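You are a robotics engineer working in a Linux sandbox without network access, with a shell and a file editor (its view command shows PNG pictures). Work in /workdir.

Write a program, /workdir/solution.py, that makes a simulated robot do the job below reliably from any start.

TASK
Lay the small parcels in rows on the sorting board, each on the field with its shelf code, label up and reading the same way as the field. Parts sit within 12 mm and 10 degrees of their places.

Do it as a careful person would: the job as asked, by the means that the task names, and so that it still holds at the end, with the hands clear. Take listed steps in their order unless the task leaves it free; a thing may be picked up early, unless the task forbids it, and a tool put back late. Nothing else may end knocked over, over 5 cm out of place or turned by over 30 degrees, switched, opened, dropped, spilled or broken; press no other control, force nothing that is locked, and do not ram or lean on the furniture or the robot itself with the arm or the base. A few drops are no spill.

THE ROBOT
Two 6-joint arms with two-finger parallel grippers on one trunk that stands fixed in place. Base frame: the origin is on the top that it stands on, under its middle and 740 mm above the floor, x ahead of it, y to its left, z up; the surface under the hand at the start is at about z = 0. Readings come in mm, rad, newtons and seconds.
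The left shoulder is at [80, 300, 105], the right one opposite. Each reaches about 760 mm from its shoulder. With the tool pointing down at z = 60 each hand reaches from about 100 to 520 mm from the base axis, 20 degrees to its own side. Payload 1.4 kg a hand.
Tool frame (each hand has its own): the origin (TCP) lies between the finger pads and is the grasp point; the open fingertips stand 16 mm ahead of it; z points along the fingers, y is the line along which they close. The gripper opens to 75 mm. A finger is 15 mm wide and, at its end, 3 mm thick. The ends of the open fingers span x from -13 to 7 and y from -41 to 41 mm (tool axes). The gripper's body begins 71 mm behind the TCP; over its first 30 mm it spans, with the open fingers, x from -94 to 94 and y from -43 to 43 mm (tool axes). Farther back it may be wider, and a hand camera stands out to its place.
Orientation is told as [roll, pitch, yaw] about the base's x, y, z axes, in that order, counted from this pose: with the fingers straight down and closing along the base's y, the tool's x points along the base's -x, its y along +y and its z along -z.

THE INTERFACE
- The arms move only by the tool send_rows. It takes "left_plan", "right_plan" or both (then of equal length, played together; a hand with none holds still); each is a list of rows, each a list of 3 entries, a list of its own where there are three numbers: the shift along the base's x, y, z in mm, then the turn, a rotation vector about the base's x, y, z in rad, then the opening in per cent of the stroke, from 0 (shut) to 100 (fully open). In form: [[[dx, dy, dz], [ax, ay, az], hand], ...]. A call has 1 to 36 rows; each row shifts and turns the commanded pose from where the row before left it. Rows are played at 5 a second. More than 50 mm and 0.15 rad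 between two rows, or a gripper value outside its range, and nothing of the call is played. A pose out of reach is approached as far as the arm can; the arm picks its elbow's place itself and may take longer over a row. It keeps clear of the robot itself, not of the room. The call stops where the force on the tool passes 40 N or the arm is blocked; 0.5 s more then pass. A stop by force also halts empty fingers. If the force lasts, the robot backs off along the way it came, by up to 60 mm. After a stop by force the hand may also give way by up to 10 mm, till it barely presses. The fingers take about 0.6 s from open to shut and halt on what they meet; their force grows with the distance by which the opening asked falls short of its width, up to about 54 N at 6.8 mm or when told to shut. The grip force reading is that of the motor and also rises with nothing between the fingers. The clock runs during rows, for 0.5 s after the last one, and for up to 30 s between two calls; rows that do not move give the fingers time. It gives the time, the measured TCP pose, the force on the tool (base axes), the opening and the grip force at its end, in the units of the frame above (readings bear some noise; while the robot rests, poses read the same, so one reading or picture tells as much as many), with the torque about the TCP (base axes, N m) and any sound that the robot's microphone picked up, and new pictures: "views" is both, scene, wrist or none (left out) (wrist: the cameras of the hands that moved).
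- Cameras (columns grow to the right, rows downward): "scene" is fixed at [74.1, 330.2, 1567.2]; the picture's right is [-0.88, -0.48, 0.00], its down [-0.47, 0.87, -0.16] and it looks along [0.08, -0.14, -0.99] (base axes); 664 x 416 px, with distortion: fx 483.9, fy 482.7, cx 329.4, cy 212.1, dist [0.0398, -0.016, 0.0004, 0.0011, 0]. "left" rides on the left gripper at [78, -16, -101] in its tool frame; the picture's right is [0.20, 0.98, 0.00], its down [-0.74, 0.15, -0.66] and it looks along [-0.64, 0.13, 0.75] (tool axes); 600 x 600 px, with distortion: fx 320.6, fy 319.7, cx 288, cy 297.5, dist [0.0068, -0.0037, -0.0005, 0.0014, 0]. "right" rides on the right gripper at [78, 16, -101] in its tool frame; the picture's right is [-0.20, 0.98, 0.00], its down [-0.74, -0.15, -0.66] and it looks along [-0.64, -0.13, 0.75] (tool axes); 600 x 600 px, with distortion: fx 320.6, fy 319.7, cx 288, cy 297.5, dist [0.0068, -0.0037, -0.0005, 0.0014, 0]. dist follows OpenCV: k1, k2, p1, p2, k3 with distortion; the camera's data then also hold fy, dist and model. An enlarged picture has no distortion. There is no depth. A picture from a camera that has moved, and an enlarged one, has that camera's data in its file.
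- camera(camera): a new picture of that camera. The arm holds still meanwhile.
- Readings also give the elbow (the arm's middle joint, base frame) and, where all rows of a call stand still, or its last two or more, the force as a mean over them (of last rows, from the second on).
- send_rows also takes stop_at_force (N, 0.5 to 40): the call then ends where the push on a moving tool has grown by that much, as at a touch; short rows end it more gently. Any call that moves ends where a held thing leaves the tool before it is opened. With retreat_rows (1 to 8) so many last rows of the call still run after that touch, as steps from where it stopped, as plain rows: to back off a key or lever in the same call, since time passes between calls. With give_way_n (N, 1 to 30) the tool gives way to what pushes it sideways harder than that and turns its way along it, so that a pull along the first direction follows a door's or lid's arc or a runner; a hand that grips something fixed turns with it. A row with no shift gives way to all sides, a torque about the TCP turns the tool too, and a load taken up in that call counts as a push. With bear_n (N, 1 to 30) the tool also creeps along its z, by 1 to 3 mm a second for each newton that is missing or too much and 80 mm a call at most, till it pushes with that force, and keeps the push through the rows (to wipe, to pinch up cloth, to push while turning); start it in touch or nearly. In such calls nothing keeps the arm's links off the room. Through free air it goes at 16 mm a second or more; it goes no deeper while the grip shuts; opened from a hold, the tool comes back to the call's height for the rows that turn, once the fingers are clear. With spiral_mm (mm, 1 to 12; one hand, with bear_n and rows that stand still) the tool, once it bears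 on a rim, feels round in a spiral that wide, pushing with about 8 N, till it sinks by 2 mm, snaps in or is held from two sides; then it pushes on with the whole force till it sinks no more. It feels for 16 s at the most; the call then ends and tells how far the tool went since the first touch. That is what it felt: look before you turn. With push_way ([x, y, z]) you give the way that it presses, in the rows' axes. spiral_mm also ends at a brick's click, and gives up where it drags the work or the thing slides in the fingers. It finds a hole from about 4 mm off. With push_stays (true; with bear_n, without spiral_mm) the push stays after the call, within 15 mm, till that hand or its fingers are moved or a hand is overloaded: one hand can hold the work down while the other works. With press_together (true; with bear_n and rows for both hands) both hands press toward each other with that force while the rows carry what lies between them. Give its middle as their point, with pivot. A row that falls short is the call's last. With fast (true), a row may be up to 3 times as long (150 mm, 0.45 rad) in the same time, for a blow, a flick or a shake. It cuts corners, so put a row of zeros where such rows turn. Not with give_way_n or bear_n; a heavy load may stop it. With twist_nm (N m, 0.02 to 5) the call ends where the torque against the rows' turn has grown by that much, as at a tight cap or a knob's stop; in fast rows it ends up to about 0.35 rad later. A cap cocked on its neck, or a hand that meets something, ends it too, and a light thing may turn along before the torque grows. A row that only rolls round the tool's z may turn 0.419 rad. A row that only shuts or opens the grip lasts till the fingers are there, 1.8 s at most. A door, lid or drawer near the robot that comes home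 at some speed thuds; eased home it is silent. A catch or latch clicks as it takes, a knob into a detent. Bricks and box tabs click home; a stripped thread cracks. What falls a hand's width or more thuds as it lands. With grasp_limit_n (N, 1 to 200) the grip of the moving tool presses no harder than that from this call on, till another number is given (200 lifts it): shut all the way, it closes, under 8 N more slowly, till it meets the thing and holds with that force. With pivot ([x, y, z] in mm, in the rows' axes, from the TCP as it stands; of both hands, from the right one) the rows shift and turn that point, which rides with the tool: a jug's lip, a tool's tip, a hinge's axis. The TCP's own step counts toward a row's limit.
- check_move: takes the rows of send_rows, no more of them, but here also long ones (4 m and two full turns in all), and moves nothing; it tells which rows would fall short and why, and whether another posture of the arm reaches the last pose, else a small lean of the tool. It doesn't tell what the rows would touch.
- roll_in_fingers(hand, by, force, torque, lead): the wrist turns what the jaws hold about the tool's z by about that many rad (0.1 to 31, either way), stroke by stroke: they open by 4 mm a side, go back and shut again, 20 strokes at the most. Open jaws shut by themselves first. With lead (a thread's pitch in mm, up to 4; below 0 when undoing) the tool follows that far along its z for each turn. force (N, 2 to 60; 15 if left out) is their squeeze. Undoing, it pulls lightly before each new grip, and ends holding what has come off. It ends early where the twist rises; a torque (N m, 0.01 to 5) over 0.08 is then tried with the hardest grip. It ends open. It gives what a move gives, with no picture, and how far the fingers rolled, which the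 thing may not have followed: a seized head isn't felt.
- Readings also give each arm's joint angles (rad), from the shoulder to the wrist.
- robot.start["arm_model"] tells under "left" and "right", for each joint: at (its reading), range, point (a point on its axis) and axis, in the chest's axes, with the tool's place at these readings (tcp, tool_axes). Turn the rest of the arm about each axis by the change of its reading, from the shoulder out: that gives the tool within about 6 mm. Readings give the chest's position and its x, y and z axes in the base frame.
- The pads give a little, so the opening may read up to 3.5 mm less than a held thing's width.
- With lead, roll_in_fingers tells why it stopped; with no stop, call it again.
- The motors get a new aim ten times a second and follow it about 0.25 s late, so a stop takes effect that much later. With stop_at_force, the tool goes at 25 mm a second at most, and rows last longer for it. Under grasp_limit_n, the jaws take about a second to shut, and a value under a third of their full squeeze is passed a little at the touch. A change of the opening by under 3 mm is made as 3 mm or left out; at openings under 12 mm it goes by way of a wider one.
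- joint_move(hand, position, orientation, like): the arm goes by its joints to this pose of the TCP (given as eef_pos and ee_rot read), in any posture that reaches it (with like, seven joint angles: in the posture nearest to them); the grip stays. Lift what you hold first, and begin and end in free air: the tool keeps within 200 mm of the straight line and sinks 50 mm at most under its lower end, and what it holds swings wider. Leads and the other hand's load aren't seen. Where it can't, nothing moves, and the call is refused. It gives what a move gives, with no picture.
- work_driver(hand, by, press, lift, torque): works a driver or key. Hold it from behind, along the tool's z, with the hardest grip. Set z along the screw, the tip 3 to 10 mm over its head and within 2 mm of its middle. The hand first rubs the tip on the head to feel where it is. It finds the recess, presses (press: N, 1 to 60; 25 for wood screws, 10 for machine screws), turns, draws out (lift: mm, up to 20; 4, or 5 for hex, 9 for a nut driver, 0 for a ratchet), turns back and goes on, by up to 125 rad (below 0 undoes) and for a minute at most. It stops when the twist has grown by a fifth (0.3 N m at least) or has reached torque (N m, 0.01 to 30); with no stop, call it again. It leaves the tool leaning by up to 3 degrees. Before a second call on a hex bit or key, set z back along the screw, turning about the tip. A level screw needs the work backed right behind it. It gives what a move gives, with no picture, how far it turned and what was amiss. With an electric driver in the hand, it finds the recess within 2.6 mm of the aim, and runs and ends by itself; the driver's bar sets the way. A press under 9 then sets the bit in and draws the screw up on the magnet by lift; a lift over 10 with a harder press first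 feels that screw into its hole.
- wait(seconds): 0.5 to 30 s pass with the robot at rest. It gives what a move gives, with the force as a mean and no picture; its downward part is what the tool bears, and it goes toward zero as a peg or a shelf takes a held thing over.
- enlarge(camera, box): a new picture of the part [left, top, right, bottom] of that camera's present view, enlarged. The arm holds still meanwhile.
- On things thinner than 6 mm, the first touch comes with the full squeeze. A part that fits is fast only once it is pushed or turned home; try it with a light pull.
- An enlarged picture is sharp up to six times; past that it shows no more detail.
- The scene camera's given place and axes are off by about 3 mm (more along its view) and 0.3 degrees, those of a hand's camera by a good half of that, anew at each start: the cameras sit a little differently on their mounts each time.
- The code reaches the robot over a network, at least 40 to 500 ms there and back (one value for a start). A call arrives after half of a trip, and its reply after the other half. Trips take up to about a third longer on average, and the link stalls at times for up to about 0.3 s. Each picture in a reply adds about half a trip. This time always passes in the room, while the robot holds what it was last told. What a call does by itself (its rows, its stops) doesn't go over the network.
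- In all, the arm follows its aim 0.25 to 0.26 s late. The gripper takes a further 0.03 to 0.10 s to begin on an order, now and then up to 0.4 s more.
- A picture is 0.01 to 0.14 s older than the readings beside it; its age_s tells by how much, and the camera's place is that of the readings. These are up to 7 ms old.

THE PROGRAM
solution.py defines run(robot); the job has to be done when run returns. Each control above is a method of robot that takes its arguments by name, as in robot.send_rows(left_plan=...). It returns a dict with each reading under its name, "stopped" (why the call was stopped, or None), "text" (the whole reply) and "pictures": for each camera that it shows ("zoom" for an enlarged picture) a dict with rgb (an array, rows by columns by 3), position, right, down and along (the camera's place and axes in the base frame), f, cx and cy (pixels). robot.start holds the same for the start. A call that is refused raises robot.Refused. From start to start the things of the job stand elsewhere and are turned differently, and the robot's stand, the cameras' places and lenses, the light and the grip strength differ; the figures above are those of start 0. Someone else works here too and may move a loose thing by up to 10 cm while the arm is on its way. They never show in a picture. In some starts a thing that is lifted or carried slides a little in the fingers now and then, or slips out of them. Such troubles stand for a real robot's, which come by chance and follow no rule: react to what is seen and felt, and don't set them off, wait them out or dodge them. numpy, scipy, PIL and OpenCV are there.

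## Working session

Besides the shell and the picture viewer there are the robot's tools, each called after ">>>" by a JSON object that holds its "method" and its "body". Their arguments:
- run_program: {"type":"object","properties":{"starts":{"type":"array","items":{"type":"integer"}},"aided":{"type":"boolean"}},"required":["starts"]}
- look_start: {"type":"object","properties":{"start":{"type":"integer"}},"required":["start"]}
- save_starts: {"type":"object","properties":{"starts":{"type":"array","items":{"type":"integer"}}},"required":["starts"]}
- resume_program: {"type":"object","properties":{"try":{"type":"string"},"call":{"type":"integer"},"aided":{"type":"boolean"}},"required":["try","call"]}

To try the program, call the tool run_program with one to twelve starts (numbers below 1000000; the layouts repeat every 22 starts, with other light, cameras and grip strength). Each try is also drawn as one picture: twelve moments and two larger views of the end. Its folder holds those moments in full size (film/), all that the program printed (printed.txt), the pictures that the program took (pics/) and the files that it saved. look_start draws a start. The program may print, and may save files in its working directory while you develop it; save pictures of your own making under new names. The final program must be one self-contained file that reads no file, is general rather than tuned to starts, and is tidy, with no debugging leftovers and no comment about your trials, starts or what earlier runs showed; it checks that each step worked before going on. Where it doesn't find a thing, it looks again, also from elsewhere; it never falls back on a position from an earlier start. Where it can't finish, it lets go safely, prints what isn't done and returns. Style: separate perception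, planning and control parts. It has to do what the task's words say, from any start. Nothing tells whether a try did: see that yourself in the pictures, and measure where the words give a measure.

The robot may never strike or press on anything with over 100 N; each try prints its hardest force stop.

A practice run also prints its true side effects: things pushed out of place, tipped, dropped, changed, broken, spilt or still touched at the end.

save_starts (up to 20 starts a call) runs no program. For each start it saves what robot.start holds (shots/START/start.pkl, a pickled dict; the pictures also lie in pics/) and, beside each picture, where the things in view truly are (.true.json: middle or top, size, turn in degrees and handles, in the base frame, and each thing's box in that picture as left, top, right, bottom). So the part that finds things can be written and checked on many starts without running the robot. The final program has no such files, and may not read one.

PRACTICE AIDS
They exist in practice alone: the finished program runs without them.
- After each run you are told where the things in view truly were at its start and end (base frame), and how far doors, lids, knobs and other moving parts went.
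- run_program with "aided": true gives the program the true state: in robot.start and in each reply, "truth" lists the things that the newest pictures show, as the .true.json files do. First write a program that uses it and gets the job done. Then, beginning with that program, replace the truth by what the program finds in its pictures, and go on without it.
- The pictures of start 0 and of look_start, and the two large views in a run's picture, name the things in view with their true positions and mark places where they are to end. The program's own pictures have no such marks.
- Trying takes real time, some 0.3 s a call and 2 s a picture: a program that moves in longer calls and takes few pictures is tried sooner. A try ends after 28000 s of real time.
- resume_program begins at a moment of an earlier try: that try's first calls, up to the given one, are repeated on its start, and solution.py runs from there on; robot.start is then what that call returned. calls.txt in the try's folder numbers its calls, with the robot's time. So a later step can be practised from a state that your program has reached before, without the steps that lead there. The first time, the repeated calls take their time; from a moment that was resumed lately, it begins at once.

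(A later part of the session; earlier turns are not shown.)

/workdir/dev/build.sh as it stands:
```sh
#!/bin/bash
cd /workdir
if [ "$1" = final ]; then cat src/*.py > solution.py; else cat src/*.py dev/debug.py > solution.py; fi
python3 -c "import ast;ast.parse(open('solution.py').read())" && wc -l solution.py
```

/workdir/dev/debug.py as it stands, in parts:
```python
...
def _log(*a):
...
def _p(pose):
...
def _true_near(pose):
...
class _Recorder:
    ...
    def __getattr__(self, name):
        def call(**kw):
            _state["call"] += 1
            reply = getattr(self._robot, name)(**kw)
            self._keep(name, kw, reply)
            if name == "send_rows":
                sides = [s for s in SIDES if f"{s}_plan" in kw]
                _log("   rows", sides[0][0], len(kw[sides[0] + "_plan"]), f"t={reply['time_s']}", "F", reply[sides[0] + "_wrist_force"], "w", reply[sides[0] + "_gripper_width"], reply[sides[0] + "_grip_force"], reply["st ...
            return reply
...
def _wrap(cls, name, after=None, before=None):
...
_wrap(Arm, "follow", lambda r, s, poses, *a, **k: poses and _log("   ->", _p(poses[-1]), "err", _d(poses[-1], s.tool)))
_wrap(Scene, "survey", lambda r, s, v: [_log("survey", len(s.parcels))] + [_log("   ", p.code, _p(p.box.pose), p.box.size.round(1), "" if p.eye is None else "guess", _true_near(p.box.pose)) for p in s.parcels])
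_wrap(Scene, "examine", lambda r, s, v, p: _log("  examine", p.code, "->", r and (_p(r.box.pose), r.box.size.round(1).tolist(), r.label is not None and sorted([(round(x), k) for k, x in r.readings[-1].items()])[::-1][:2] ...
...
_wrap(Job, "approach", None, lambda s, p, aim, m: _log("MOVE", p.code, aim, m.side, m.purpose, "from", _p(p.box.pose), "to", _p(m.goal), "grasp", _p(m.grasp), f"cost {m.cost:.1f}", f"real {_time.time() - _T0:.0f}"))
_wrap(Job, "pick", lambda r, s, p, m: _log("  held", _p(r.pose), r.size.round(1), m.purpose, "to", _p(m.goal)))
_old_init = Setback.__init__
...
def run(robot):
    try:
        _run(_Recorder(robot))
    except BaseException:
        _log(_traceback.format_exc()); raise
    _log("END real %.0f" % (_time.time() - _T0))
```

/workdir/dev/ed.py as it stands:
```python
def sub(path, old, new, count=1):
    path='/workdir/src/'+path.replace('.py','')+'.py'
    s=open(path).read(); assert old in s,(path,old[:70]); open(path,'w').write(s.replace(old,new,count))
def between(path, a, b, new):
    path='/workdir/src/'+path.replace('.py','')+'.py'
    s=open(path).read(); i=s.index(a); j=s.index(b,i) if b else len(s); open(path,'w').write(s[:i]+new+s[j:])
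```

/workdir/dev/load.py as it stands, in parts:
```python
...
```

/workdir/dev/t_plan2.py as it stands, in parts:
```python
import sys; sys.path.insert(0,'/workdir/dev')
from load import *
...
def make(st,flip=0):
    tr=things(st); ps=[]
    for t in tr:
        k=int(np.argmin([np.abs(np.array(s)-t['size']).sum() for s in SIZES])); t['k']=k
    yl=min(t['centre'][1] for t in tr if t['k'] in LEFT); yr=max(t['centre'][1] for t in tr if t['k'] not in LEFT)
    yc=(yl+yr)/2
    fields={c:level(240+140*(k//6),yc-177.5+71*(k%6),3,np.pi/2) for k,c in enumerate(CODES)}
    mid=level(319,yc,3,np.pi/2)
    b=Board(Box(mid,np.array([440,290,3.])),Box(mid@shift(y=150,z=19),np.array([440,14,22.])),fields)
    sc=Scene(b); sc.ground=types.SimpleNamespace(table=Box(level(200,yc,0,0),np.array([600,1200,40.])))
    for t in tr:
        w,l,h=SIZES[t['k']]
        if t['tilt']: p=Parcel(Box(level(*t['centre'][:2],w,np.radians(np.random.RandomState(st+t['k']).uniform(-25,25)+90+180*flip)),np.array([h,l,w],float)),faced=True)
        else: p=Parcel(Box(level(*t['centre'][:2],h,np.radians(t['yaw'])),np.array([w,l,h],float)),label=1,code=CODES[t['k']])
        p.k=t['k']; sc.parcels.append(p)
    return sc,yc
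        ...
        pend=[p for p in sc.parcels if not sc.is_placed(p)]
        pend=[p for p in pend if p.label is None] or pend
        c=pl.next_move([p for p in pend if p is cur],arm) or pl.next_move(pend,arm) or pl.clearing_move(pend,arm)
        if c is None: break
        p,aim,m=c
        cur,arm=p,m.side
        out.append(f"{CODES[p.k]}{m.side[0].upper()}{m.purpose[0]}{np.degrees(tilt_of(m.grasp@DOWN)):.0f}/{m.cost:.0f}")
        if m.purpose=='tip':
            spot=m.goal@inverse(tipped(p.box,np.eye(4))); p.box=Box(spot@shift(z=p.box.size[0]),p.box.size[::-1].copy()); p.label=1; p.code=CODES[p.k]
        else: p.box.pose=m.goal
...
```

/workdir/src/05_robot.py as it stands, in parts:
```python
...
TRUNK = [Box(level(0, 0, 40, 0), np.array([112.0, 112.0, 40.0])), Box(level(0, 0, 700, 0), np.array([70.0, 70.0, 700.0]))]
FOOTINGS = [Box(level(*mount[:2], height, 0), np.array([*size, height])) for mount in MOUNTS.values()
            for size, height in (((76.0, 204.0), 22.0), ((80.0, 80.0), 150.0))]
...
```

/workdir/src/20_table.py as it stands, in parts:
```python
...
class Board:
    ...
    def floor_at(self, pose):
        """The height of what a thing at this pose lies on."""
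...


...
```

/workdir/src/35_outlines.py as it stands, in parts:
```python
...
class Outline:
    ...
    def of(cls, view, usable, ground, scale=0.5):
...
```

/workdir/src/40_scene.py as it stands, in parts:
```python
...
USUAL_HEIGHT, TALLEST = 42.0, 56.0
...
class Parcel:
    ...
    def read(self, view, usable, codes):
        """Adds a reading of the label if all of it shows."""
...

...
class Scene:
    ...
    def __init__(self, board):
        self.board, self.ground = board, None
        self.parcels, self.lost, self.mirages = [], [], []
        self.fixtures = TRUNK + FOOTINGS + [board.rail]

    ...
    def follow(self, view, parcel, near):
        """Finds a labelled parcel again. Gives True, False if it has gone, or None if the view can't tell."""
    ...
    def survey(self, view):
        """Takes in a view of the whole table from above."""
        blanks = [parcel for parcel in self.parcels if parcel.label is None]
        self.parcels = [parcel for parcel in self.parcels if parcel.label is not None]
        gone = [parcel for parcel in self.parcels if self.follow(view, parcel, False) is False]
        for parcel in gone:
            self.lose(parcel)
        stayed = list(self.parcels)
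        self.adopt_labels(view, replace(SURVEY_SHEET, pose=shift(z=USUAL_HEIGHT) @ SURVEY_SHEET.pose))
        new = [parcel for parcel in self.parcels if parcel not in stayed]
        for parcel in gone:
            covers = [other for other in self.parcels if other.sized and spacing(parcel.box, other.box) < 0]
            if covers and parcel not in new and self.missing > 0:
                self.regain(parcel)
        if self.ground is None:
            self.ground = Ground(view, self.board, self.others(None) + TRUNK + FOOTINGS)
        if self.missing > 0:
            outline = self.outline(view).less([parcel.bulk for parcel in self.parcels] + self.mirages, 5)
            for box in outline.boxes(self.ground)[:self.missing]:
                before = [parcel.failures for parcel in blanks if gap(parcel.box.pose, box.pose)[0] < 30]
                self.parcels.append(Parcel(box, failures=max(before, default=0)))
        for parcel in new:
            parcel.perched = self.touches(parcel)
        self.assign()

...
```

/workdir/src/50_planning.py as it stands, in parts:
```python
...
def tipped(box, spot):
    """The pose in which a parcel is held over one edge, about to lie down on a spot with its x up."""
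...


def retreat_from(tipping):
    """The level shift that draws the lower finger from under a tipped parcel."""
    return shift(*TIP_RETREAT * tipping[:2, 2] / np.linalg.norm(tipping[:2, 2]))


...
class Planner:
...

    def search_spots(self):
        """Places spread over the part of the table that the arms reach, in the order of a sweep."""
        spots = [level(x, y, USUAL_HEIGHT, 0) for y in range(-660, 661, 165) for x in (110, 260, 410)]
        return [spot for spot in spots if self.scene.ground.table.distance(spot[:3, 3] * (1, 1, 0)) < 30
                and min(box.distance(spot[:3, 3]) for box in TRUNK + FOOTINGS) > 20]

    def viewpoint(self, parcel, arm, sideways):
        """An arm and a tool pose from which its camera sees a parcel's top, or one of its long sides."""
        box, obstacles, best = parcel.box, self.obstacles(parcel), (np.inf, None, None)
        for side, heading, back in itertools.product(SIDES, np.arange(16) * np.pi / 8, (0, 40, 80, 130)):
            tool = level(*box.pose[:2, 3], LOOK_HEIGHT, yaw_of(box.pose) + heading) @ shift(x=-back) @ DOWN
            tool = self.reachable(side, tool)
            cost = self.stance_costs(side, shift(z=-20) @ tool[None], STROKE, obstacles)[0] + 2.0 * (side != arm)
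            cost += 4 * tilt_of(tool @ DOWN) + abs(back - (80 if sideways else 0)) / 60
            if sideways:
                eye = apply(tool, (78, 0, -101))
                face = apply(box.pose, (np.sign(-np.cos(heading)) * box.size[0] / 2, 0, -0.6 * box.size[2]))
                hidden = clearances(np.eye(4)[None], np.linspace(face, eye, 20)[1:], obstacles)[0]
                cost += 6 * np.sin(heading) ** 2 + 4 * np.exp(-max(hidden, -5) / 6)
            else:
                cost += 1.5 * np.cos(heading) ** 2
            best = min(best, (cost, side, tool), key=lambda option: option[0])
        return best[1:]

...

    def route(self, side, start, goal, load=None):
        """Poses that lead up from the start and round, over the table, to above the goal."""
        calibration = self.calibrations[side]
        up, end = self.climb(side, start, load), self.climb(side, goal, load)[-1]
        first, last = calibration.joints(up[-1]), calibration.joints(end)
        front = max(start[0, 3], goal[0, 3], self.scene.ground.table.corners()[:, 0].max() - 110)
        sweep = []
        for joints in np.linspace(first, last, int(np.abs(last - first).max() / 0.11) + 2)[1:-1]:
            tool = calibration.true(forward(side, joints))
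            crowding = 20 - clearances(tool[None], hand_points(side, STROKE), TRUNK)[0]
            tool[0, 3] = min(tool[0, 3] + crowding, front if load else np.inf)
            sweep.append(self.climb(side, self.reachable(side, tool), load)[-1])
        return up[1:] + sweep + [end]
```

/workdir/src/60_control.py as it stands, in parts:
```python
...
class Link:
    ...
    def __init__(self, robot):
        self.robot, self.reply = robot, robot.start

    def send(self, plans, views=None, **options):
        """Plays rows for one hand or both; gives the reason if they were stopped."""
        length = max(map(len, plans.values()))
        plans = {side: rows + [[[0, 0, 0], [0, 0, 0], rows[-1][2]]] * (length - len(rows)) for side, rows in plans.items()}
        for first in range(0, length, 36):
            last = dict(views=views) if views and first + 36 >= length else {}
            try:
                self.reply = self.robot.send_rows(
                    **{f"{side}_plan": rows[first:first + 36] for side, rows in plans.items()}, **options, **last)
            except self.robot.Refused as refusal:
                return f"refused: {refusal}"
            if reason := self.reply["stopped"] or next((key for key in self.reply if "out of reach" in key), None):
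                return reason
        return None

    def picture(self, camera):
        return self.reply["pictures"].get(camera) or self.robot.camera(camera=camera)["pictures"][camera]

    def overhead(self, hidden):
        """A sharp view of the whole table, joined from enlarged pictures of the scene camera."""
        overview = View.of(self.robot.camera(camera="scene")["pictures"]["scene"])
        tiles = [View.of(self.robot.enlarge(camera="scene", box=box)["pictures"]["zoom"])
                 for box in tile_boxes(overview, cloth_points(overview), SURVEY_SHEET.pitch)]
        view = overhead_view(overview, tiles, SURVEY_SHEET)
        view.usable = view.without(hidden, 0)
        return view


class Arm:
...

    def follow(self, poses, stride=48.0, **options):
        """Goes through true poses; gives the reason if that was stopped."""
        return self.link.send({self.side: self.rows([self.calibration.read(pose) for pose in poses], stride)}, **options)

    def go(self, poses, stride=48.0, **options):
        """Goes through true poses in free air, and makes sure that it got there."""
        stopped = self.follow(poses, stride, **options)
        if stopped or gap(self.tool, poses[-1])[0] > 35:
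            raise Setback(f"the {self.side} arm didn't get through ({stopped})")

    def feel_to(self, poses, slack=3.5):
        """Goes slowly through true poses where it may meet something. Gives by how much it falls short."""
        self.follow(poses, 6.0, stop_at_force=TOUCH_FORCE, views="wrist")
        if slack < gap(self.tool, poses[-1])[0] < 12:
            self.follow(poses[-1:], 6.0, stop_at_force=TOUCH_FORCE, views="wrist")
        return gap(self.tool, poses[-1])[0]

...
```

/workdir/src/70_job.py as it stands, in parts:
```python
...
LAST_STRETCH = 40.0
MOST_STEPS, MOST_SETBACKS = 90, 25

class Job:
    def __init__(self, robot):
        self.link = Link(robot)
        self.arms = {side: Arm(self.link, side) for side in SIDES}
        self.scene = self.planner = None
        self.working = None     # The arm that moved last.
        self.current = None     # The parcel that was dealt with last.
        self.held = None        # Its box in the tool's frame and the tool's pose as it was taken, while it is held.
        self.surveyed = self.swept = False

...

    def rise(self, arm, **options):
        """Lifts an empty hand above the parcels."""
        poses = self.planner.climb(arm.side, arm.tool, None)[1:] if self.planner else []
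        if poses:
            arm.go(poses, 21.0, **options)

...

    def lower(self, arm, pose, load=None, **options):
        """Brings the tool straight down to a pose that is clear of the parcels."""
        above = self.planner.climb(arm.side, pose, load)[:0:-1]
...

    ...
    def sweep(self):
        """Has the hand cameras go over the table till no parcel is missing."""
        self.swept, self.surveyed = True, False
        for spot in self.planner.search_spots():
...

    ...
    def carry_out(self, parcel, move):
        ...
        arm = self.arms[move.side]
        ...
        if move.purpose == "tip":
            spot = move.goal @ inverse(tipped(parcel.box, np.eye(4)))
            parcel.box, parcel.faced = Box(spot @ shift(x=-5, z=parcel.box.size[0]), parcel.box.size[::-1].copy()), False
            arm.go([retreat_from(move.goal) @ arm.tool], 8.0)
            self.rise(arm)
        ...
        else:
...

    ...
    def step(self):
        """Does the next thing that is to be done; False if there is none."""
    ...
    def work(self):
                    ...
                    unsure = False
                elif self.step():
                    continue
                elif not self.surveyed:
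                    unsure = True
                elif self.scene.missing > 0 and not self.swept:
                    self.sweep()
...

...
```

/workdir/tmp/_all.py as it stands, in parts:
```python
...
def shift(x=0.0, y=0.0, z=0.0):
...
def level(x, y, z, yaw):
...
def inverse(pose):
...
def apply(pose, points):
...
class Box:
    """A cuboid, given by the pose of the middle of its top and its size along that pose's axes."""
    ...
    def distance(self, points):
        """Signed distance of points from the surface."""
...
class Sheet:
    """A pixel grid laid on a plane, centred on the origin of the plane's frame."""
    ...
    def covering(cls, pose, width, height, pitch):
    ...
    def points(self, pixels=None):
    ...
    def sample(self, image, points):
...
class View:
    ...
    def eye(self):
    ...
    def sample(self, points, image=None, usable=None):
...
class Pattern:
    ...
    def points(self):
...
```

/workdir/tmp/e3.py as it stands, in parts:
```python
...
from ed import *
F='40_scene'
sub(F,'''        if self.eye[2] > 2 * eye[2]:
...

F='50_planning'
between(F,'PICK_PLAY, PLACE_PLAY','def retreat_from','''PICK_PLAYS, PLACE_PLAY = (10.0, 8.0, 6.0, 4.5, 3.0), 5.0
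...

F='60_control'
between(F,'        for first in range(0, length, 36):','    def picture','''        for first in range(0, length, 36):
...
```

```bash
cd /workdir; cat > tmp/e4.py <<'E'
import sys; sys.path.insert(0,'/workdir/dev')
from ed import *
F='50_planning'
sub(F,'''def retreat_from''','''def landed(box, board):
    """The box of a parcel that was let go over one edge, once it has lain down."""
    spot = level(*apply(box.pose, (-box.size[0] / 2, 0, -box.size[2]))[:2], 0, np.arctan2(-box.pose[0, 1], box.pose[1, 1]))
    spot = spot @ shift(x=-box.size[2] / 2)
    return Box(spot @ shift(z=board.floor_at(spot) + box.size[0]), box.size[::-1].copy())


def retreat_from''')
between(F,'    def search_spots','    def viewpoint','''    def search_spots(self):
        """Places spread over the part of the table that the arms reach, first those hidden from the scene camera."""
        def shown(spot):
            return min(self.scene.overview.sample(Sheet.covering(spot, 160, 160, 10).points())[1].mean(), 0.9)

        spots = [level(x, y, USUAL_HEIGHT, 0) for y in range(-660, 661, 165) for x in (120, 265, 410)]
        return sorted((spot for spot in spots if self.scene.ground.table.distance(spot[:3, 3] * (1, 1, 0)) < 30
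                       and min(box.distance(spot[:3, 3]) for box in TRUNK + FOOTINGS) > 20), key=shown)

''')
F='40_scene'
sub(F,'self.board, self.ground = board, None','self.board, self.ground, self.overview = board, None, None')
sub(F,'''        blanks = [parcel for parcel in self.parcels if parcel.label is None]
''','''        self.overview, blanks = view, [parcel for parcel in self.parcels if parcel.label is None]
''')
F='60_control'
sub(F,'def send(self, plans, views=None, **options):','def send(self, plans, **options):')
sub(F,'''            last = dict(views=views) if views and first + 36 >= length else {}
''','')
sub(F,', **options, **last)',', **options)')
sub(F,'''self.reply["pictures"].get(camera) or self.robot''','self.robot')
sub(F,'''View.of(self.robot.camera(camera="scene")["pictures"]["scene"])''','View.of(self.picture("scene"))')
sub(F,', views="wrist")',')',9)
sub(F,'def go(self, poses, stride=48.0, **options):','def go(self, poses, stride=48.0):')
sub(F,'stopped = self.follow(poses, stride, **options)','stopped = self.follow(poses, stride)')
sub(F,'def follow(self, poses, stride=48.0, **options)','def follow(self, poses, stride, **options)')
F='70_job'
sub(F,', views="wrist")',')',9)
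sub(F,'def rise(self, arm, **options):','def rise(self, arm):')
sub(F,'21.0, **options)','21.0)',9)
sub(F,'load=None, **options):','load=None):')
sub(F,'''            spot = move.goal @ inverse(tipped(parcel.box, np.eye(4)))
            parcel.box, parcel.faced = Box(spot @ shift(x=-5, z=parcel.box.size[0]), parcel.box.size[::-1].copy()), False
''','''            parcel.box, parcel.faced = landed(parcel.box, self.scene.board), False
''')
sub(F,'self.surveyed = self.swept = False','self.surveyed, self.sweeps = False, 0')
sub(F,'self.swept, self.surveyed = True, False','self.surveyed, self.sweeps = False, self.sweeps + 1')
sub(F,'''                elif self.step():
''','''                elif self.scene.missing > 0 and self.sweeps == 0:
                    self.sweep()
                elif self.step():
''')
sub(F,'self.scene.missing > 0 and not self.swept:','self.scene.missing > 0 and self.sweeps < MOST_SWEEPS:')
sub(F,'MOST_STEPS, MOST_SETBACKS = 90, 25','MOST_STEPS, MOST_SETBACKS, MOST_SWEEPS = 90, 25, 2')
E
python3 tmp/e4.py
python3 - <<'E'
s=open('/workdir/dev/t_plan2.py').read()
s=s.replace(",3,np.pi/2)",",5,np.pi/2)").replace("[440,290,3.]","[440,290,5.]").replace("z=19","z=17")
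s=s.replace("spot=m.goal@inverse(tipped(p.box,np.eye(4))); p.box=Box(spot@shift(z=p.box.size[0]),p.box.size[::-1].copy());","p.box=landed(Box(m.goal,p.box.size),sc.board);")
s=s.replace("        pend=[p for p in pend if p.label is None] or pend\n","")
s=s.replace("[p for p in pend if p is cur]","[p for p in pend if p is cur and (p.label is None or all(q.label is not None for q in pend))]")
s=s.replace("        cur,arm=p,m.side\n","        cur,arm=p,m.side\n        if aim=='clear': p.failures+=1; cur=None\n")
open('/workdir/dev/t_plan2.py','w').write(s)
E
export OMP_NUM_THREADS=1 OPENBLAS_NUM_THREADS=1; (python3 dev/t_plan2.py 0 1 2 3 4 5 6 7 8 9 > tmp/p1.txt 2>&1 &  sleep 2; python3 dev/t_plan2.py 10 11 12 13 14 15 16 17 18 19 > tmp/p2.txt 2>&1; wait); cat tmp/p1.txt tmp/p2.txt | cut -c1-330
```

```text
0 yc 139.5 12 moves 18 left [] t 12 8-4Rt0/5 11-2Lt0/6 11-5Lp0/4 8-4Lp0/4 11-6Rr0/12 11-6Lp10/7 8-6Rr0/9 8-6Lp0/4 8-5Lr0/9 8-5Lp0/4 11-1Lr0/9 11-1Lp10/4 11-2Lp0/4 11-4Lp0/4 8-1Lp0/5 8-3Lp10/5 11-3Rp20/8 8-2Rp0/5
1 yc -61.0 12 moves 20 left [] t 11 8-4Rt0/5 11-2Lt0/6 11-2Rp10/5 11-1Lr0/10 11-1Rp0/5 8-1Lr0/10 8-1Rp10/5 11-3Rr0/10 11-3Rp0/4 8-2Rr10/11 8-2Rp10/5 11-6Rp30/7 8-6Rp10/4 8-3Lp0/5 8-4Lp0/5 11-5Lr0/10 11-5Lp0/5 11-4Rr0/12 11-4Rp0/4 8-5Lp10/6
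2 yc -184.0 12 moves 18 left [] t 11 8-4Rt0/5 11-2Rt0/5 11-2Rp0/4 8-1Rp20/6 11-1Lr0/10 11-1Rp0/5 11-3Rr30/12 11-3Rp0/5 8-2Rr0/10 8-2Rp0/5 8-3Lr0/10 8-3Rp0/5 11-4Rp10/6 11-6Rp10/4 8-4Rp0/5 8-6Rp10/5 11-5Lp20/7 8-5Lp0/5
3 yc 155.5 12 moves 22 left [] t 17 8-4Rt0/5 11-2Lt0/6 11-6Rr0/9 11-6Lp0/5 11-5Lr10/10 11-5Lp0/5 8-6Rr0/9 8-6Lp0/4 11-4Rr0/10 11-4Lp0/5 8-5Lr10/11 8-5Lp0/4 8-1Lp10/5 8-2Rp20/10 8-4Rc0/6 11-2Lr0/10 11-2Lp0/4 11-3Rr0/11 11-3Lp0/5 11-1Lp10/5 8-3Lp0/4 8-4Lp20/6
4 yc -160.0 12 moves 18 left [] t 11 8-4Rt0/5 11-2Rt0/5 11-2Rp0/4 11-1Rp0/5 8-2Rp0/4 8-1Lr10/10 8-1Rp0/5 11-3Rr20/11 11-3Rp0/4 8-3Lr0/10 8-3Rp0/5 11-4Rp0/5 8-4Rp0/5 11-5Lr0/10 11-5Rp0/5 11-6Rp10/4 8-6Rp0/4 8-5Lp0/5
5 yc 220.5 12 moves 21 left [] t 13 8-4Rt10/6 11-2Lt0/5 11-4Lp0/4 8-4Lp0/4 8-5Lp10/5 11-6Rr0/9 11-6Lp0/4 11-5Lr21/17 11-5Lp0/5 8-6Rr0/10 8-6Lp0/5 11-3Rr0/10 11-3Lp0/5 11-2Lr10/9 11-2Lp0/4 8-3Lr30/12 8-3Lp0/4 11-1Lr0/10 11-1Lp0/5 8-1Lp10/4 8-2Rp0/5
6 yc -174.5 12 moves 18 left [] t 13 8-4Rt0/5 11-2Rt0/6 11-2Rp0/4 11-1Rp0/5 8-2Rp0/4 8-1Lr0/10 8-1Rp10/5 11-3Rr20/11 11-3Rp0/5 8-3Lr0/10 8-3Rp10/5 11-5Lr0/10 11-5Rp0/5 11-4Rp10/7 11-6Rp10/4 8-4Rp0/5 8-6Rp0/4 8-5Lp0/5
7 yc -158.5 12 moves 20 left [] t 12 8-4Rt0/5 11-2Rt0/6 11-2Rp0/4 8-2Rp0/4 11-1Lr0/10 11-1Rp0/5 8-1Lr0/10 8-1Rp10/5 11-3Rr30/12 11-3Rp0/4 8-3Lr0/9 8-3Rp0/5 11-4Rp10/7 8-6Rp0/4 8-4Lp10/6 11-5Lr0/10 11-5Rp0/5 11-6Rr0/10 11-6Rp10/5 8-5Lp0/5
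8 yc 147.5 12 moves 19 left [] t 13 8-4Rt0/5 11-2Lt10/6 8-4Lp0/4 8-5Lp20/8 11-6Rr10/13 11-6Lp0/8 11-5Lr10/9 11-5Lp0/4 8-6Rr0/9 8-6Lp0/5 11-1Lr10/9 11-1Rp0/5 8-2Rp0/4 11-2Lp0/5 11-4Lp0/5 11-3Rr0/10 11-3Lp0/5 8-1Lp0/7 8-3Lp20/7
9 yc 36.5 12 moves 20 left [] t 15 8-4Rt0/5 11-2Lt0/6 11-6Rr0/10 11-6Lp0/4 11-1Lr0/9 11-1Rp0/5 8-6Rr0/9 8-6Lp0/4 8-5Lr0/9 8-5Lp0/4 11-5Lp10/8 8-3Lp10/5 8-4Lp10/5 11-4Rr0/10 11-4Lp0/5 11-3Rr0/10 11-3Rp0/5 11-2Lp20/6 8-1Lp0/4 8-2Rp0/5
10 yc -165.5 12 moves 18 left [] t 12 8-4Rt0/5 11-2Rt0/5 11-2Rp0/4 11-3Rp30/8 8-2Rp0/4 11-1Lr0/10 11-1Rp0/5 8-1Lr10/10 8-1Rp0/5 11-4Rr0/9 11-4Rp0/4 8-3Lr0/10 8-3Rp10/5 11-6Rp10/4 8-4Rp0/5 8-6Rp0/4 11-5Lp10/6 8-5Lp0/5
11 yc -177.5 12 moves 17 left [] t 10 8-4Rt0/5 11-2Rt0/6 11-2Rp0/5 8-1Rp30/8 8-2Rp10/5 8-3Rp30/6 11-1Lr0/10 11-1Rp0/5 11-3Rp14/12 8-6Rp0/5 8-4Lp10/6 11-5Lr10/9 11-5Rp0/5 11-6Rr0/10 11-6Rp0/5 11-4Rp10/8 8-5Lp0/5
12 yc 234.5 12 moves 19 left [] t 13 8-4Rt10/6 11-2Lt0/6 11-2Lp0/5 11-3Lp0/5 11-4Lp20/5 8-4Lp0/6 8-6Lp20/5 11-6Rr0/9 11-6Lp0/5 11-5Lr40/17 11-5Lp0/5 8-5Lr20/10 8-5Lp0/4 8-3Lr0/9 8-3Lp0/4 8-1Lr10/9 8-1Rp0/5 8-2Rp0/5 11-1Lp0/5
13 yc -170.0 12 moves 17 left [] t 10 8-4Rt0/5 11-2Lt10/6 11-2Rp10/5 11-1Rp10/5 11-3Rp10/5 8-2Rp0/4 8-1Lr0/10 8-1Rp0/5 8-3Lr0/9 8-3Rp0/5 11-4Rp0/4 8-6Rp0/4 8-4Lp10/6 11-5Lr10/10 11-5Rp0/5 11-6Rp17/12 8-5Lp0/5
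14 yc 133.5 12 moves 17 left [] t 10 8-4Rt0/5 11-2Lt0/6 8-4Lp0/4 8-5Lp20/8 11-6Rr0/9 11-6Lp0/5 8-6Rr0/9 8-6Lp0/5 11-1Lp10/4 11-2Lp0/4 11-4Lp10/7 11-5Lp0/5 11-3Rr0/10 11-3Lp0/5 8-1Lp0/4 8-3Lp0/4 8-2Rp0/6
15 yc 26.5 12 moves 19 left [] t 12 8-4Rt0/5 11-2Lt20/8 11-2Lp20/9 8-1Lp20/6 11-6Rr0/9 11-6Lp0/4 11-1Lr0/10 11-1Rp0/5 11-5Lr0/10 11-5Lp0/4 8-6Rr0/9 8-6Lp0/4 8-5Lr0/10 8-5Rp10/5 8-2Rp0/5 8-3Lp10/5 8-4Lp0/5 11-3Rp0/5 11-4Rp20/5
16 yc -57.5 12 moves 19 left [] t 11 8-4Rt0/5 11-2Lt0/6 11-2Rp0/5 8-2Rp0/4 11-1Lr0/10 11-1Rp10/5 8-1Lr0/10 8-1Rp10/5 11-3Rr10/11 11-3Rp0/5 11-5Lr0/10 11-5Lp0/4 11-4Rr10/11 11-4Rp10/5 11-6Rp30/7 8-4Rp0/4 8-6Rp0/4 8-3Lp0/5 8-5Lp0/4
17 yc -168.0 12 moves 17 left [] t 11 8-4Rt0/5 11-2Rt0/6 11-2Rp0/4 11-1Rp0/6 11-3Rp20/6 8-1Rp20/6 8-2Rp0/5 11-4Rr10/10 11-4Rp0/4 8-3Lr20/14 8-3Rp0/5 8-6Rp0/4 8-4Lp10/6 11-5Lr10/10 11-5Rp0/5 11-6Rp10/4 8-5Lp0/5
18 yc -137.0 12 moves 17 left [] t 10 8-4Rt0/5 11-2Rt10/6 11-2Rp0/4 11-3Rp0/5 8-2Rp0/4 8-3Lp20/7 11-1Lr0/10 11-1Rp0/5 8-1Lr0/11 8-1Rp10/5 11-6Rr10/10 11-6Lp10/5 11-5Lp10/5 8-4Lp0/5 8-5Lp0/5 11-4Rp0/5 8-6Rp0/4
19 yc 129.0 12 moves 19 left [] t 13 8-4Rt0/5 11-2Lt0/6 11-4Lp10/6 11-5Lp0/5 8-5Lp0/4 11-6Rr0/9 11-6Lp0/5 8-6Rr0/10 8-6Lp0/5 8-1Lp0/4 8-2Rp0/5 8-4Rc0/6 11-2Rp0/7 11-3Rr0/10 11-3Lp0/5 8-3Lr20/11 8-3Lp0/4 11-1Lp10/5 8-4Rp10/6
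```

```bash
cd /workdir; python3 - <<'E'
s=open('dev/debug.py').read()
s=s.replace('''_wrap(Job, "pick", lambda r, s, p, m: _log("  held", _p(r.pose), r.size.round(1), m.purpose, "to", _p(m.goal)))''',
'''_wrap(Job, "pick", lambda r, s, p, m: _log("  held", _p(s.held[0].pose), s.held[0].size.round(1), m.purpose, "to", _p(m.goal)))
_wrap(Job, "keep_in_sight", lambda r, s, a, p, l: _log("   sight", _p(p.box.pose), _true_near(p.box.pose)))
_wrap(Job, "sweep", None, lambda s: _log("SWEEP"))
_wrap(Job, "inspect", None, lambda s, p, sw: _log("INSPECT", p.code, _p(p.box.pose), "sideways" if sw else "top", "perched" if p.perched else ""))''')
s=s.replace('''"" if p.eye is None else "guess", _true_near''','''"" if p.eye is None else "guess", "perched" if p.perched else "", _true_near''')
s=s.replace('''reply["stopped"] or "", {k: v for k, v in reply.items() if "sound" in k or "heard" in k} or "")''','''reply["stopped"] or "", {k: v for k, v in reply.items() if not k.startswith(("left_", "right_", "chest", "time_s", "text", "pictures", "stopped", "truth")) and "joints allow" not in k} or "")''')
s=s.replace('''    _log("END real %.0f" % (_time.time() - _T0))''','''    _log("END real %.0f cpu %.0f" % (_time.time() - _T0, _time.process_time()))''')
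open('dev/debug.py','w').write(s)
E
dev/build.sh; python3 -m pyflakes solution.py 2>/dev/null | head
```

```text
2078 solution.py
```

>>> {"method": "run_program", "body": {"starts": [22,1,2,5,10,15,11,12], "aided": true}}

```text
start 22: the program ran to its end; ended at 880 s after 400 calls; force stops 0; side effects: none; picture: runs/009_start22/film.png
truly, at the start (base frame, mm): small parcel middle [418.0, 399.0, 25.0], turned -62.0 degrees; small parcel middle [217.0, -368.0, 21.0], turned 7.0 degrees; small parcel middle [426.0, 589.0, 27.0], turned 100.0 degrees; small parcel middle [352.0, -149.0, 27.0], turned -180.0 degrees; small parcel middle [395.0, 488.0, 23.0], turned -87.0 degrees; small parcel middle [436.0, -230.0, 20.0], turned 88.0 degrees; small parcel middle [174.0, 495.0, 17.0], turned -82.0 degrees; small parcel middle [261.0, 386.0, 27.0], turned 0.0 degrees; small parcel middle [356.0, -363.0, 19.0], turned 129.0 degrees; small parcel middle [118.0, -107.0, 24.0], turned -69.0 degrees; small parcel middle [216.0, 611.0, 16.0], turned -144.0 degrees; small parcel middle [202.0, -235.0, 22.0], turned -116.0 degrees
truly, at the end (base frame, mm): small parcel middle [235.0, -49.0, 30.0], turned 90.0 degrees; small parcel middle [235.0, 22.0, 26.0], turned 91.0 degrees; small parcel middle [236.0, 95.0, 32.0], turned 90.0 degrees; small parcel middle [230.0, 167.0, 23.0], turned 89.0 degrees; small parcel middle [239.0, 236.0, 28.0], turned 90.0 degrees; small parcel middle [237.0, 309.0, 25.0], turned 90.0 degrees; small parcel middle [379.0, -48.0, 22.0], turned 90.0 degrees; small parcel middle [378.0, 24.0, 28.0], turned 90.0 degrees; small parcel middle [376.0, 96.0, 24.0], turned 90.0 degrees; small parcel middle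 [375.0, 165.0, 29.0], turned 90.0 degrees; small parcel middle [376.0, 237.0, 21.0], turned 90.0 degrees; small parcel middle [376.0, 309.0, 27.0], turned 91.0 degrees
Looking again: the left arm didn't get through (stopped in row 30 (left hand): the held thing left the tool; the commanded pose is now the measured one).
Looking again: the right arm didn't get through (stopped in row 5 (right hand): the held thing left the tool; the commanded pose is now the measured one).
Every parcel lies on its field.

start 1: the program ran to its end; ended at 653 s after 340 calls; force stops 0; side effects: none; picture: runs/009_start1/film.png
truly, at the start (base frame, mm): small parcel middle [424.0, 212.0, 25.0], turned 93.0 degrees; small parcel middle [119.0, -572.0, 21.0], turned 162.0 degrees; small parcel middle [201.0, 426.0, 27.0], turned 89.0 degrees; small parcel middle [331.0, -325.0, 27.0], turned -83.0 degrees; small parcel middle [384.0, 284.0, 23.0], turned -88.0 degrees; small parcel middle [414.0, -396.0, 20.0], turned 88.0 degrees; small parcel middle [247.0, 325.0, 17.0], turned 52.0 degrees; small parcel middle [171.0, 203.0, 27.0], turned 63.0 degrees; small parcel middle [370.0, -527.0, 19.0], turned -147.0 degrees; small parcel middle [268.0, -423.0, 24.0], turned -165.0 degrees; small parcel middle [419.0, 376.0, 16.0], turned -82.0 degrees; small parcel middle [225.0, -575.0, 22.0], turned -10.0 degrees
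truly, at the end (base frame, mm): small parcel middle [236.0, -248.0, 30.0], turned 90.0 degrees; small parcel middle [238.0, -172.0, 26.0], turned 90.0 degrees; small parcel middle [234.0, -105.0, 32.0], turned 88.0 degrees; small parcel middle [235.0, -35.0, 23.0], turned 90.0 degrees; small parcel middle [237.0, 36.0, 28.0], turned 89.0 degrees; small parcel middle [235.0, 109.0, 25.0], turned 90.0 degrees; small parcel middle [376.0, -248.0, 22.0], turned 90.0 degrees; small parcel middle [376.0, -176.0, 28.0], turned 90.0 degrees; small parcel middle [376.0, -105.0, 24.0], turned 91.0 degrees; small parcel middle [378.0, -34.0, 29.0], turned 90.0 degrees; small parcel middle [378.0, 37.0, 21.0], turned 90.0 degrees; small parcel middle [377.0, 112.0, 27.0], turned 90.0 degrees; star plate middle [275.0, 795.0, 11.0], turned 90.0 degrees
Looking again: a parcel has moved from under the hand.
Every parcel lies on its field.

start 2: the program ran to its end; ended at 809 s after 455 calls; force stops 0; side effects: none; picture: runs/009_start2/film.png
truly, at the start (base frame, mm): small parcel middle [388.0, 89.0, 25.0], turned 105.0 degrees; small parcel middle [70.0, -497.0, 21.0], turned 151.0 degrees; small parcel middle [214.0, 305.0, 27.0], turned 93.0 degrees; small parcel middle [429.0, -457.0, 27.0], turned -76.0 degrees; small parcel middle [373.0, 177.0, 23.0], turned -100.0 degrees; small parcel middle [323.0, -471.0, 20.0], turned -162.0 degrees; small parcel middle [180.0, 205.0, 17.0], turned 68.0 degrees; small parcel middle [216.0, 93.0, 27.0], turned 83.0 degrees; small parcel middle [439.0, -675.0, 19.0], turned -153.0 degrees; small parcel middle [198.0, -486.0, 24.0], turned 164.0 degrees; small parcel middle [339.0, 330.0, 16.0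], turned 118.0 degrees; small parcel middle [264.0, -701.0, 22.0], turned 104.0 degrees; star plate middle [275.0, 695.0, 11.0], turned 90.0 degrees
truly, at the end (base frame, mm): small parcel middle [235.0, -348.0, 30.0], turned 90.0 degrees; small parcel middle [70.0, -497.0, 21.0], turned 151.0 degrees; small parcel middle [236.0, -206.0, 32.0], turned 90.0 degrees; small parcel middle [235.0, -135.0, 23.0], turned 90.0 degrees; small parcel middle [235.0, -63.0, 28.0], turned 90.0 degrees; small parcel middle [235.0, 10.0, 25.0], turned 90.0 degrees; small parcel middle [375.0, -347.0, 22.0], turned 90.0 degrees; small parcel middle [377.0, -277.0, 28.0], turned 89.0 degrees; small parcel middle [377.0, -206.0, 24.0], turned 90.0 degrees; small parcel middle [376.0, -133.0, 29.0], turned 90.0 degrees; small parcel middle [378.0, -64.0, 21.0], turned 89.0 degrees; small parcel middle [377.0, 7.0, 27.0], turned 90.0 degrees; star plate middle [275.0, 695.0, 11.0], turned 90.0 degrees; trolley wheel middle [215.0, 835.0, 14.0], turned 90.0 degrees
Looking again: the right arm didn't get through (stopped in row 6 (right hand): the held thing left the tool; the commanded pose is now the measured one).
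Looking again: the right arm didn't get through (right hand out of reach, approached as far as the arm can).
Looking again: a parcel can't be set down.
Looking again: a parcel isn't where it was expected.
Looking again: the right arm didn't get through (right hand out of reach, approached as far as the arm can).
Looking again: a parcel can't be set down.
Looking again: the right arm didn't get through (right hand out of reach, approached as far as the arm can).
Looking again: the right arm didn't get through (stopped in row 4 (right hand): the held thing left the tool; the commanded pose is now the measured one).
Looking again: the right arm didn't get through (stopped in row 1 (right hand): the held thing left the tool; the commanded pose is now the measured one).
Looking again: the right arm didn't get through (right hand out of reach, approached as far as the arm can).
Looking again: the right arm didn't get through (right hand out of reach, approached as far as the arm can).
Not done: 8-2.

start 5: the program ran to its end; ended at 660 s after 354 calls; force stops 0; side effects: none; picture: runs/009_start5/film.png
truly, at the start (base frame, mm): small parcel middle [408.0, 561.0, 25.0], turned 107.0 degrees; small parcel middle [198.0, -169.0, 21.0], turned 33.0 degrees; small parcel middle [339.0, 766.0, 27.0], turned -68.0 degrees; small parcel middle [428.0, -61.0, 27.0], turned -122.0 degrees; small parcel middle [189.0, 748.0, 23.0], turned 103.0 degrees; small parcel middle [202.0, -303.0, 20.0], turned -119.0 degrees; small parcel middle [72.0, 531.0, 17.0], turned -11.0 degrees; small parcel middle [250.0, 485.0, 27.0], turned -146.0 degrees; small parcel middle [416.0, -174.0, 19.0], turned -62.0 degrees; small parcel middle [218.0, -44.0,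 24.0], turned -75.0 degrees; small parcel middle [445.0, 689.0, 16.0], turned 4.0 degrees; small parcel middle [381.0, -286.0, 22.0], turned 36.0 degrees
truly, at the end (base frame, mm): small parcel middle [241.0, 53.0, 30.0], turned 90.0 degrees; small parcel middle [237.0, 124.0, 26.0], turned 90.0 degrees; small parcel middle [236.0, 195.0, 32.0], turned 90.0 degrees; small parcel middle [236.0, 267.0, 23.0], turned 90.0 degrees; small parcel middle [237.0, 338.0, 28.0], turned 90.0 degrees; small parcel middle [236.0, 407.0, 25.0], turned 90.0 degrees; small parcel middle [378.0, 54.0, 22.0], turned 90.0 degrees; small parcel middle [376.0, 124.0, 28.0], turned 90.0 degrees; small parcel middle [376.0, 197.0, 24.0], turned 90.0 degrees; small parcel middle [375.0, 265.0, 29.0], turned 91.0 degrees; small parcel middle [378.0, 338.0, 21.0], turned 90.0 degrees; small parcel middle [376.0, 408.0, 27.0], turned 89.0 degrees
Looking again: a parcel has moved from under the hand.
Every parcel lies on its field.

start 10: the program ran to its end; ended at 653 s after 347 calls; force stops 0; side effects: none; picture: runs/009_start10/film.png
truly, at the start (base frame, mm): small parcel middle [415.0, 107.0, 25.0], turned -77.0 degrees; small parcel middle [203.0, -607.0, 21.0], turned 87.0 degrees; small parcel middle [356.0, 306.0, 27.0], turned -33.0 degrees; small parcel middle [376.0, -438.0, 27.0], turned -86.0 degrees; small parcel middle [425.0, 197.0, 23.0], turned -98.0 degrees; small parcel middle [396.0, -547.0, 20.0], turned 92.0 degrees; small parcel middle [213.0, 205.0, 17.0], turned 78.0 degrees; small parcel middle [156.0, 103.0, 27.0], turned 0.0 degrees; small parcel middle [434.0, -669.0, 19.0], turned -5.0 degrees; small parcel middle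 [258.0, -434.0, 24.0], turned -96.0 degrees; small parcel middle [254.0, 323.0, 16.0], turned 21.0 degrees; small parcel middle [145.0, -496.0, 22.0], turned 84.0 degrees; star plate middle [275.0, 695.0, 11.0], turned 90.0 degrees
truly, at the end (base frame, mm): small parcel middle [235.0, -349.0, 30.0], turned 90.0 degrees; small parcel middle [236.0, -276.0, 26.0], turned 91.0 degrees; small parcel middle [236.0, -207.0, 32.0], turned 90.0 degrees; small parcel middle [236.0, -135.0, 23.0], turned 90.0 degrees; small parcel middle [236.0, -63.0, 28.0], turned 90.0 degrees; small parcel middle [236.0, 7.0, 25.0], turned 90.0 degrees; small parcel middle [376.0, -348.0, 22.0], turned 90.0 degrees; small parcel middle [376.0, -277.0, 28.0], turned 90.0 degrees; small parcel middle [378.0, -203.0, 24.0], turned 90.0 degrees; small parcel middle [374.0, -136.0, 29.0], turned 90.0 degrees; small parcel middle [377.0, -64.0, 21.0], turned 90.0 degrees; small parcel middle [373.0, 9.0, 27.0], turned 90.0 degrees; star plate middle [275.0, 695.0, 11.0], turned 90.0 degrees
Looking again: the fingers didn't close on the parcel.
Looking again: a parcel has moved from under the hand.
Every parcel lies on its field.

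start 15: the program ran to its end; ended at 876 s after 446 calls; force stops 0; side effects: none; picture: runs/009_start15/film.png
truly, at the start (base frame, mm): small parcel middle [415.0, 309.0, 25.0], turned 97.0 degrees; small parcel middle [426.0, -508.0, 21.0], turned -7.0 degrees; small parcel middle [205.0, 532.0, 27.0], turned -34.0 degrees; small parcel middle [379.0, -228.0, 27.0], turned -83.0 degrees; small parcel middle [375.0, 393.0, 23.0], turned -103.0 degrees; small parcel middle [247.0, -333.0, 20.0], turned -103.0 degrees; small parcel middle [208.0, 371.0, 17.0], turned 68.0 degrees; small parcel middle [178.0, 281.0, 27.0], turned 0.0 degrees; small parcel middle [306.0, -452.0, 19.0], turned 123.0 degrees; small parcel middle [441.0, -324.0, 24.0], turned 0.0 degrees; small parcel middle [365.0, 533.0, 16.0], turned -92.0 degrees; small parcel middle [197.0, -488.0, 22.0], turned -180.0 degrees
truly, at the end (base frame, mm): small parcel middle [236.0, -146.0, 30.0], turned 90.0 degrees; small parcel middle [234.0, -79.0, 26.0], turned 91.0 degrees; small parcel middle [235.0, -7.0, 32.0], turned 90.0 degrees; small parcel middle [235.0, 65.0, 23.0], turned 90.0 degrees; small parcel middle [235.0, 136.0, 28.0], turned 90.0 degrees; small parcel middle [236.0, 208.0, 25.0], turned 90.0 degrees; small parcel middle [377.0, -149.0, 22.0], turned 90.0 degrees; small parcel middle [377.0, -78.0, 28.0], turned 90.0 degrees; small parcel middle [375.0, -5.0, 24.0], turned 90.0 degrees; small parcel middle [375.0, 67.0, 29.0], turned 90.0 degrees; small parcel middle [377.0, 138.0, 21.0], turned 90.0 degrees; small parcel middle [377.0, 208.0, 27.0], turned 91.0 degrees
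Looking again: a parcel isn't where it was expected.
Looking again: a parcel can't be set down.
Looking again: a parcel can't be set down.
Every parcel lies on its field.

start 11: the program ran to its end; ended at 1250 s after 614 calls; force stops 0; side effects: none; picture: runs/009_start11/film.png
truly, at the start (base frame, mm): small parcel middle [395.0, 107.0, 25.0], turned 110.0 degrees; small parcel middle [289.0, -716.0, 21.0], turned 88.0 degrees; small parcel middle [184.0, 221.0, 27.0], turned -178.0 degrees; small parcel middle [357.0, -436.0, 27.0], turned -104.0 degrees; small parcel middle [384.0, 239.0, 23.0], turned -59.0 degrees; small parcel middle [346.0, -572.0, 20.0], turned -97.0 degrees; small parcel middle [208.0, 348.0, 17.0], turned -42.0 degrees; small parcel middle [121.0, 81.0, 27.0], turned 42.0 degrees; small parcel middle [427.0, -694.0, 19.0], turned 139.0 degrees; small parcel middle [184.0, -439.0, 24.0], turned -95.0 degrees; small parcel middle [389.0, 348.0, 16.0], turned -74.0 degrees; small parcel middle [223.0, -552.0, 22.0], turned -145.0 degrees; star plate middle [275.0, 695.0, 11.0], turned 90.0 degrees
truly, at the end (base frame, mm): small parcel middle [234.0, -348.0, 30.0], turned 90.0 degrees; small parcel middle [233.0, -277.0, 26.0], turned 90.0 degrees; small parcel middle [234.0, -207.0, 32.0], turned 89.0 degrees; small parcel middle [236.0, -135.0, 23.0], turned 90.0 degrees; small parcel middle [235.0, -63.0, 28.0], turned 90.0 degrees; small parcel middle [233.0, 8.0, 25.0], turned 90.0 degrees; small parcel middle [376.0, -277.0, 22.0], turned 90.0 degrees; small parcel middle [121.0, 81.0, 27.0], turned 42.0 degrees; small parcel middle [375.0, -204.0, 24.0], turned 90.0 degrees; small parcel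 middle [184.0, -439.0, 24.0], turned -95.0 degrees; small parcel middle [377.0, -63.0, 21.0], turned 90.0 degrees; small parcel middle [378.0, 9.0, 27.0], turned 90.0 degrees; star plate middle [275.0, 695.0, 11.0], turned 90.0 degrees
Looking again: a parcel isn't where it was expected.
Looking again: the right arm didn't get through (right hand out of reach, approached as far as the arm can).
Looking again: the right arm didn't get through (right hand out of reach, approached as far as the arm can).
Looking again: the right arm didn't get through (right hand out of reach, approached as far as the arm can).
Looking again: the right arm didn't get through (right hand out of reach, approached as far as the arm can).
Looking again: the right arm didn't get through (right hand out of reach, approached as far as the arm can).
Looking again: a parcel isn't where it was expected.
Looking again: a parcel isn't where it was expected.
Looking again: a parcel isn't where it was expected.
Looking again: a parcel isn't where it was expected.
Looking again: a parcel isn't where it was expected.
Not done: 11-1, 11-4.

start 12: the program ran to its end; ended at 623 s after 308 calls; force stops 0; side effects: none; picture: runs/009_start12/film.png
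truly, at the start (base frame, mm): small parcel middle [422.0, 533.0, 25.0], turned -25.0 degrees; small parcel middle [202.0, -275.0, 21.0], turned -151.0 degrees; small parcel middle [139.0, 629.0, 27.0], turned 25.0 degrees; small parcel middle [425.0, -44.0, 27.0], turned -81.0 degrees; small parcel middle [343.0, 725.0, 23.0], turned -7.0 degrees; small parcel middle [293.0, -136.0, 20.0], turned 82.0 degrees; small parcel middle [312.0, 546.0, 17.0], turned -154.0 degrees; small parcel middle [136.0, 477.0, 27.0], turned 86.0 degrees; small parcel middle [277.0, -58.0, 19.0], turned 88.0 degrees; small parcel middle [112.0, -8.0, 24.0], turned -88.0 degrees; small parcel middle [444.0, 763.0, 16.0], turned -77.0 degrees; small parcel middle [155.0, -137.0, 22.0], turned -117.0 degrees
truly, at the end (base frame, mm): small parcel middle [236.0, 52.0, 30.0], turned 90.0 degrees; small parcel middle [235.0, 123.0, 26.0], turned 90.0 degrees; small parcel middle [235.0, 197.0, 32.0], turned 89.0 degrees; small parcel middle [237.0, 266.0, 23.0], turned 90.0 degrees; small parcel middle [236.0, 337.0, 28.0], turned 90.0 degrees; small parcel middle [236.0, 409.0, 25.0], turned 90.0 degrees; small parcel middle [377.0, 52.0, 22.0], turned 90.0 degrees; small parcel middle [377.0, 122.0, 28.0], turned 90.0 degrees; small parcel middle [376.0, 195.0, 24.0], turned 90.0 degrees; small parcel middle [375.0, 267.0, 29.0], turned 90.0 degrees; small parcel middle [377.0, 337.0, 21.0], turned 90.0 degrees; small parcel middle [376.0, 407.0, 27.0], turned 89.0 degrees
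Every parcel lies on its field.
```

```bash
cd /workdir; for s in 22 1 2 5 10 15 11 12; do echo "== $s $(tail -1 runs/009_start$s/trace.txt) moves $(grep -c MOVE runs/009_start$s/trace.txt)"; grep -E "SETBACK|SWEEP|\] survey [0-9]+$" runs/009_start$s/trace.txt | cut -c1-110 | tr '\n' ';' | sed 's/SETBACK the/SB/g; s/arm didn.t get through//g'| cut -c1-900; echo; done
```

```text
== 22 [400] END real 1314 cpu 71 moves 24
[12] survey 12;[179] SB left  (stopped in row 30 (left hand): the held thing left the tool; th;[192] survey 12;[218] SB right  (stopped in row 5 (right hand): the held thing left the tool; t;[230] survey 12;[400] survey 12;

== 1 [340] END real 1092 cpu 60 moves 20
[12] survey 12;[66] SETBACK a parcel has moved from under the hand;[79] survey 12;[340] survey 12;

== 2 [455] END real 1251 cpu 79 moves 26
[12] survey 12;[38] SB right  (stopped in row 6 (right hand): the held thing left the tool; th;[51] survey 12;[99] SB right  (right hand out of reach, approached as far as the arm can);[112] survey 12;[123] SETBACK a parcel can't be set down;[142] survey 12;[222] SETBACK a parcel isn't where it was expected;[234] survey 12;[336] SB right  (right hand out of reach, approached as far as the arm can);[349] survey 12;[360] SETBACK a parcel can't be set down;[378] survey 12;[382] SB right  (right hand out of reach, approached as far as the arm can);[395] survey 12;[406] SB right  (stopped in row 4 (right hand): the held thing left the tool; t;[407] SB right  (stopped in row 1 (right hand): the held thing left the tool; t;[420] survey 12;[424] SB right  (right hand out of reach, approached as far as the arm can);[437] survey 12;[442] SB right  (right hand out of reach, approached as far as the

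== 5 [354] END real 1069 cpu 60 moves 21
[12] survey 12;[96] SETBACK a parcel has moved from under the hand;[109] survey 12;[354] survey 12;

== 10 [347] END real 1067 cpu 62 moves 21
[11] survey 12;[292] SB fingers didn't close on the parcel;[305] survey 13;[309] SETBACK a parcel has moved from under the hand;[321] survey 12;[347] survey 12;

== 15 [446] END real 1338 cpu 85 moves 26
[10] survey 12;[75] SETBACK a parcel isn't where it was expected;[85] survey 12;[97] SETBACK a parcel can't be set down;[98] SB right  (None);[111] survey 12;[123] SETBACK a parcel can't be set down;[124] SB right  (None);[138] survey 12;[446] survey 12;

== 11 [614] END real 1780 cpu 142 moves 27
[13] survey 12;[15] SETBACK a parcel isn't where it was expected;[29] survey 11;[41] survey 11;[41] SWEEP;[325] SB right  (right hand out of reach, approached as far as the arm can);[338] survey 11;[350] survey 11;[373] SB right  (right hand out of reach, approached as far as the arm can);[387] survey 11;[399] survey 11;[403] SB right  (right hand out of reach, approached as far as the arm can);[417] survey 11;[429] survey 11;[433] SB right  (right hand out of reach, approached as far as the arm can);[447] survey 11;[459] survey 11;[463] SB right  (right hand out of reach, approached as far as the arm can);[476] survey 11;[488] survey 11;[488] SWEEP;[542] SETBACK a parcel isn't where it was expected;[555] survey 12;[557] SETBACK a parcel isn't where it was expected;[570] survey 12;[572] SETBACK a parcel isn't where it was expected;[585] survey 12;[587] SETBACK a parcel isn't where it was

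== 12 [308] END real 1069 cpu 54 moves 18
[12] survey 12;[308] survey 12;
```

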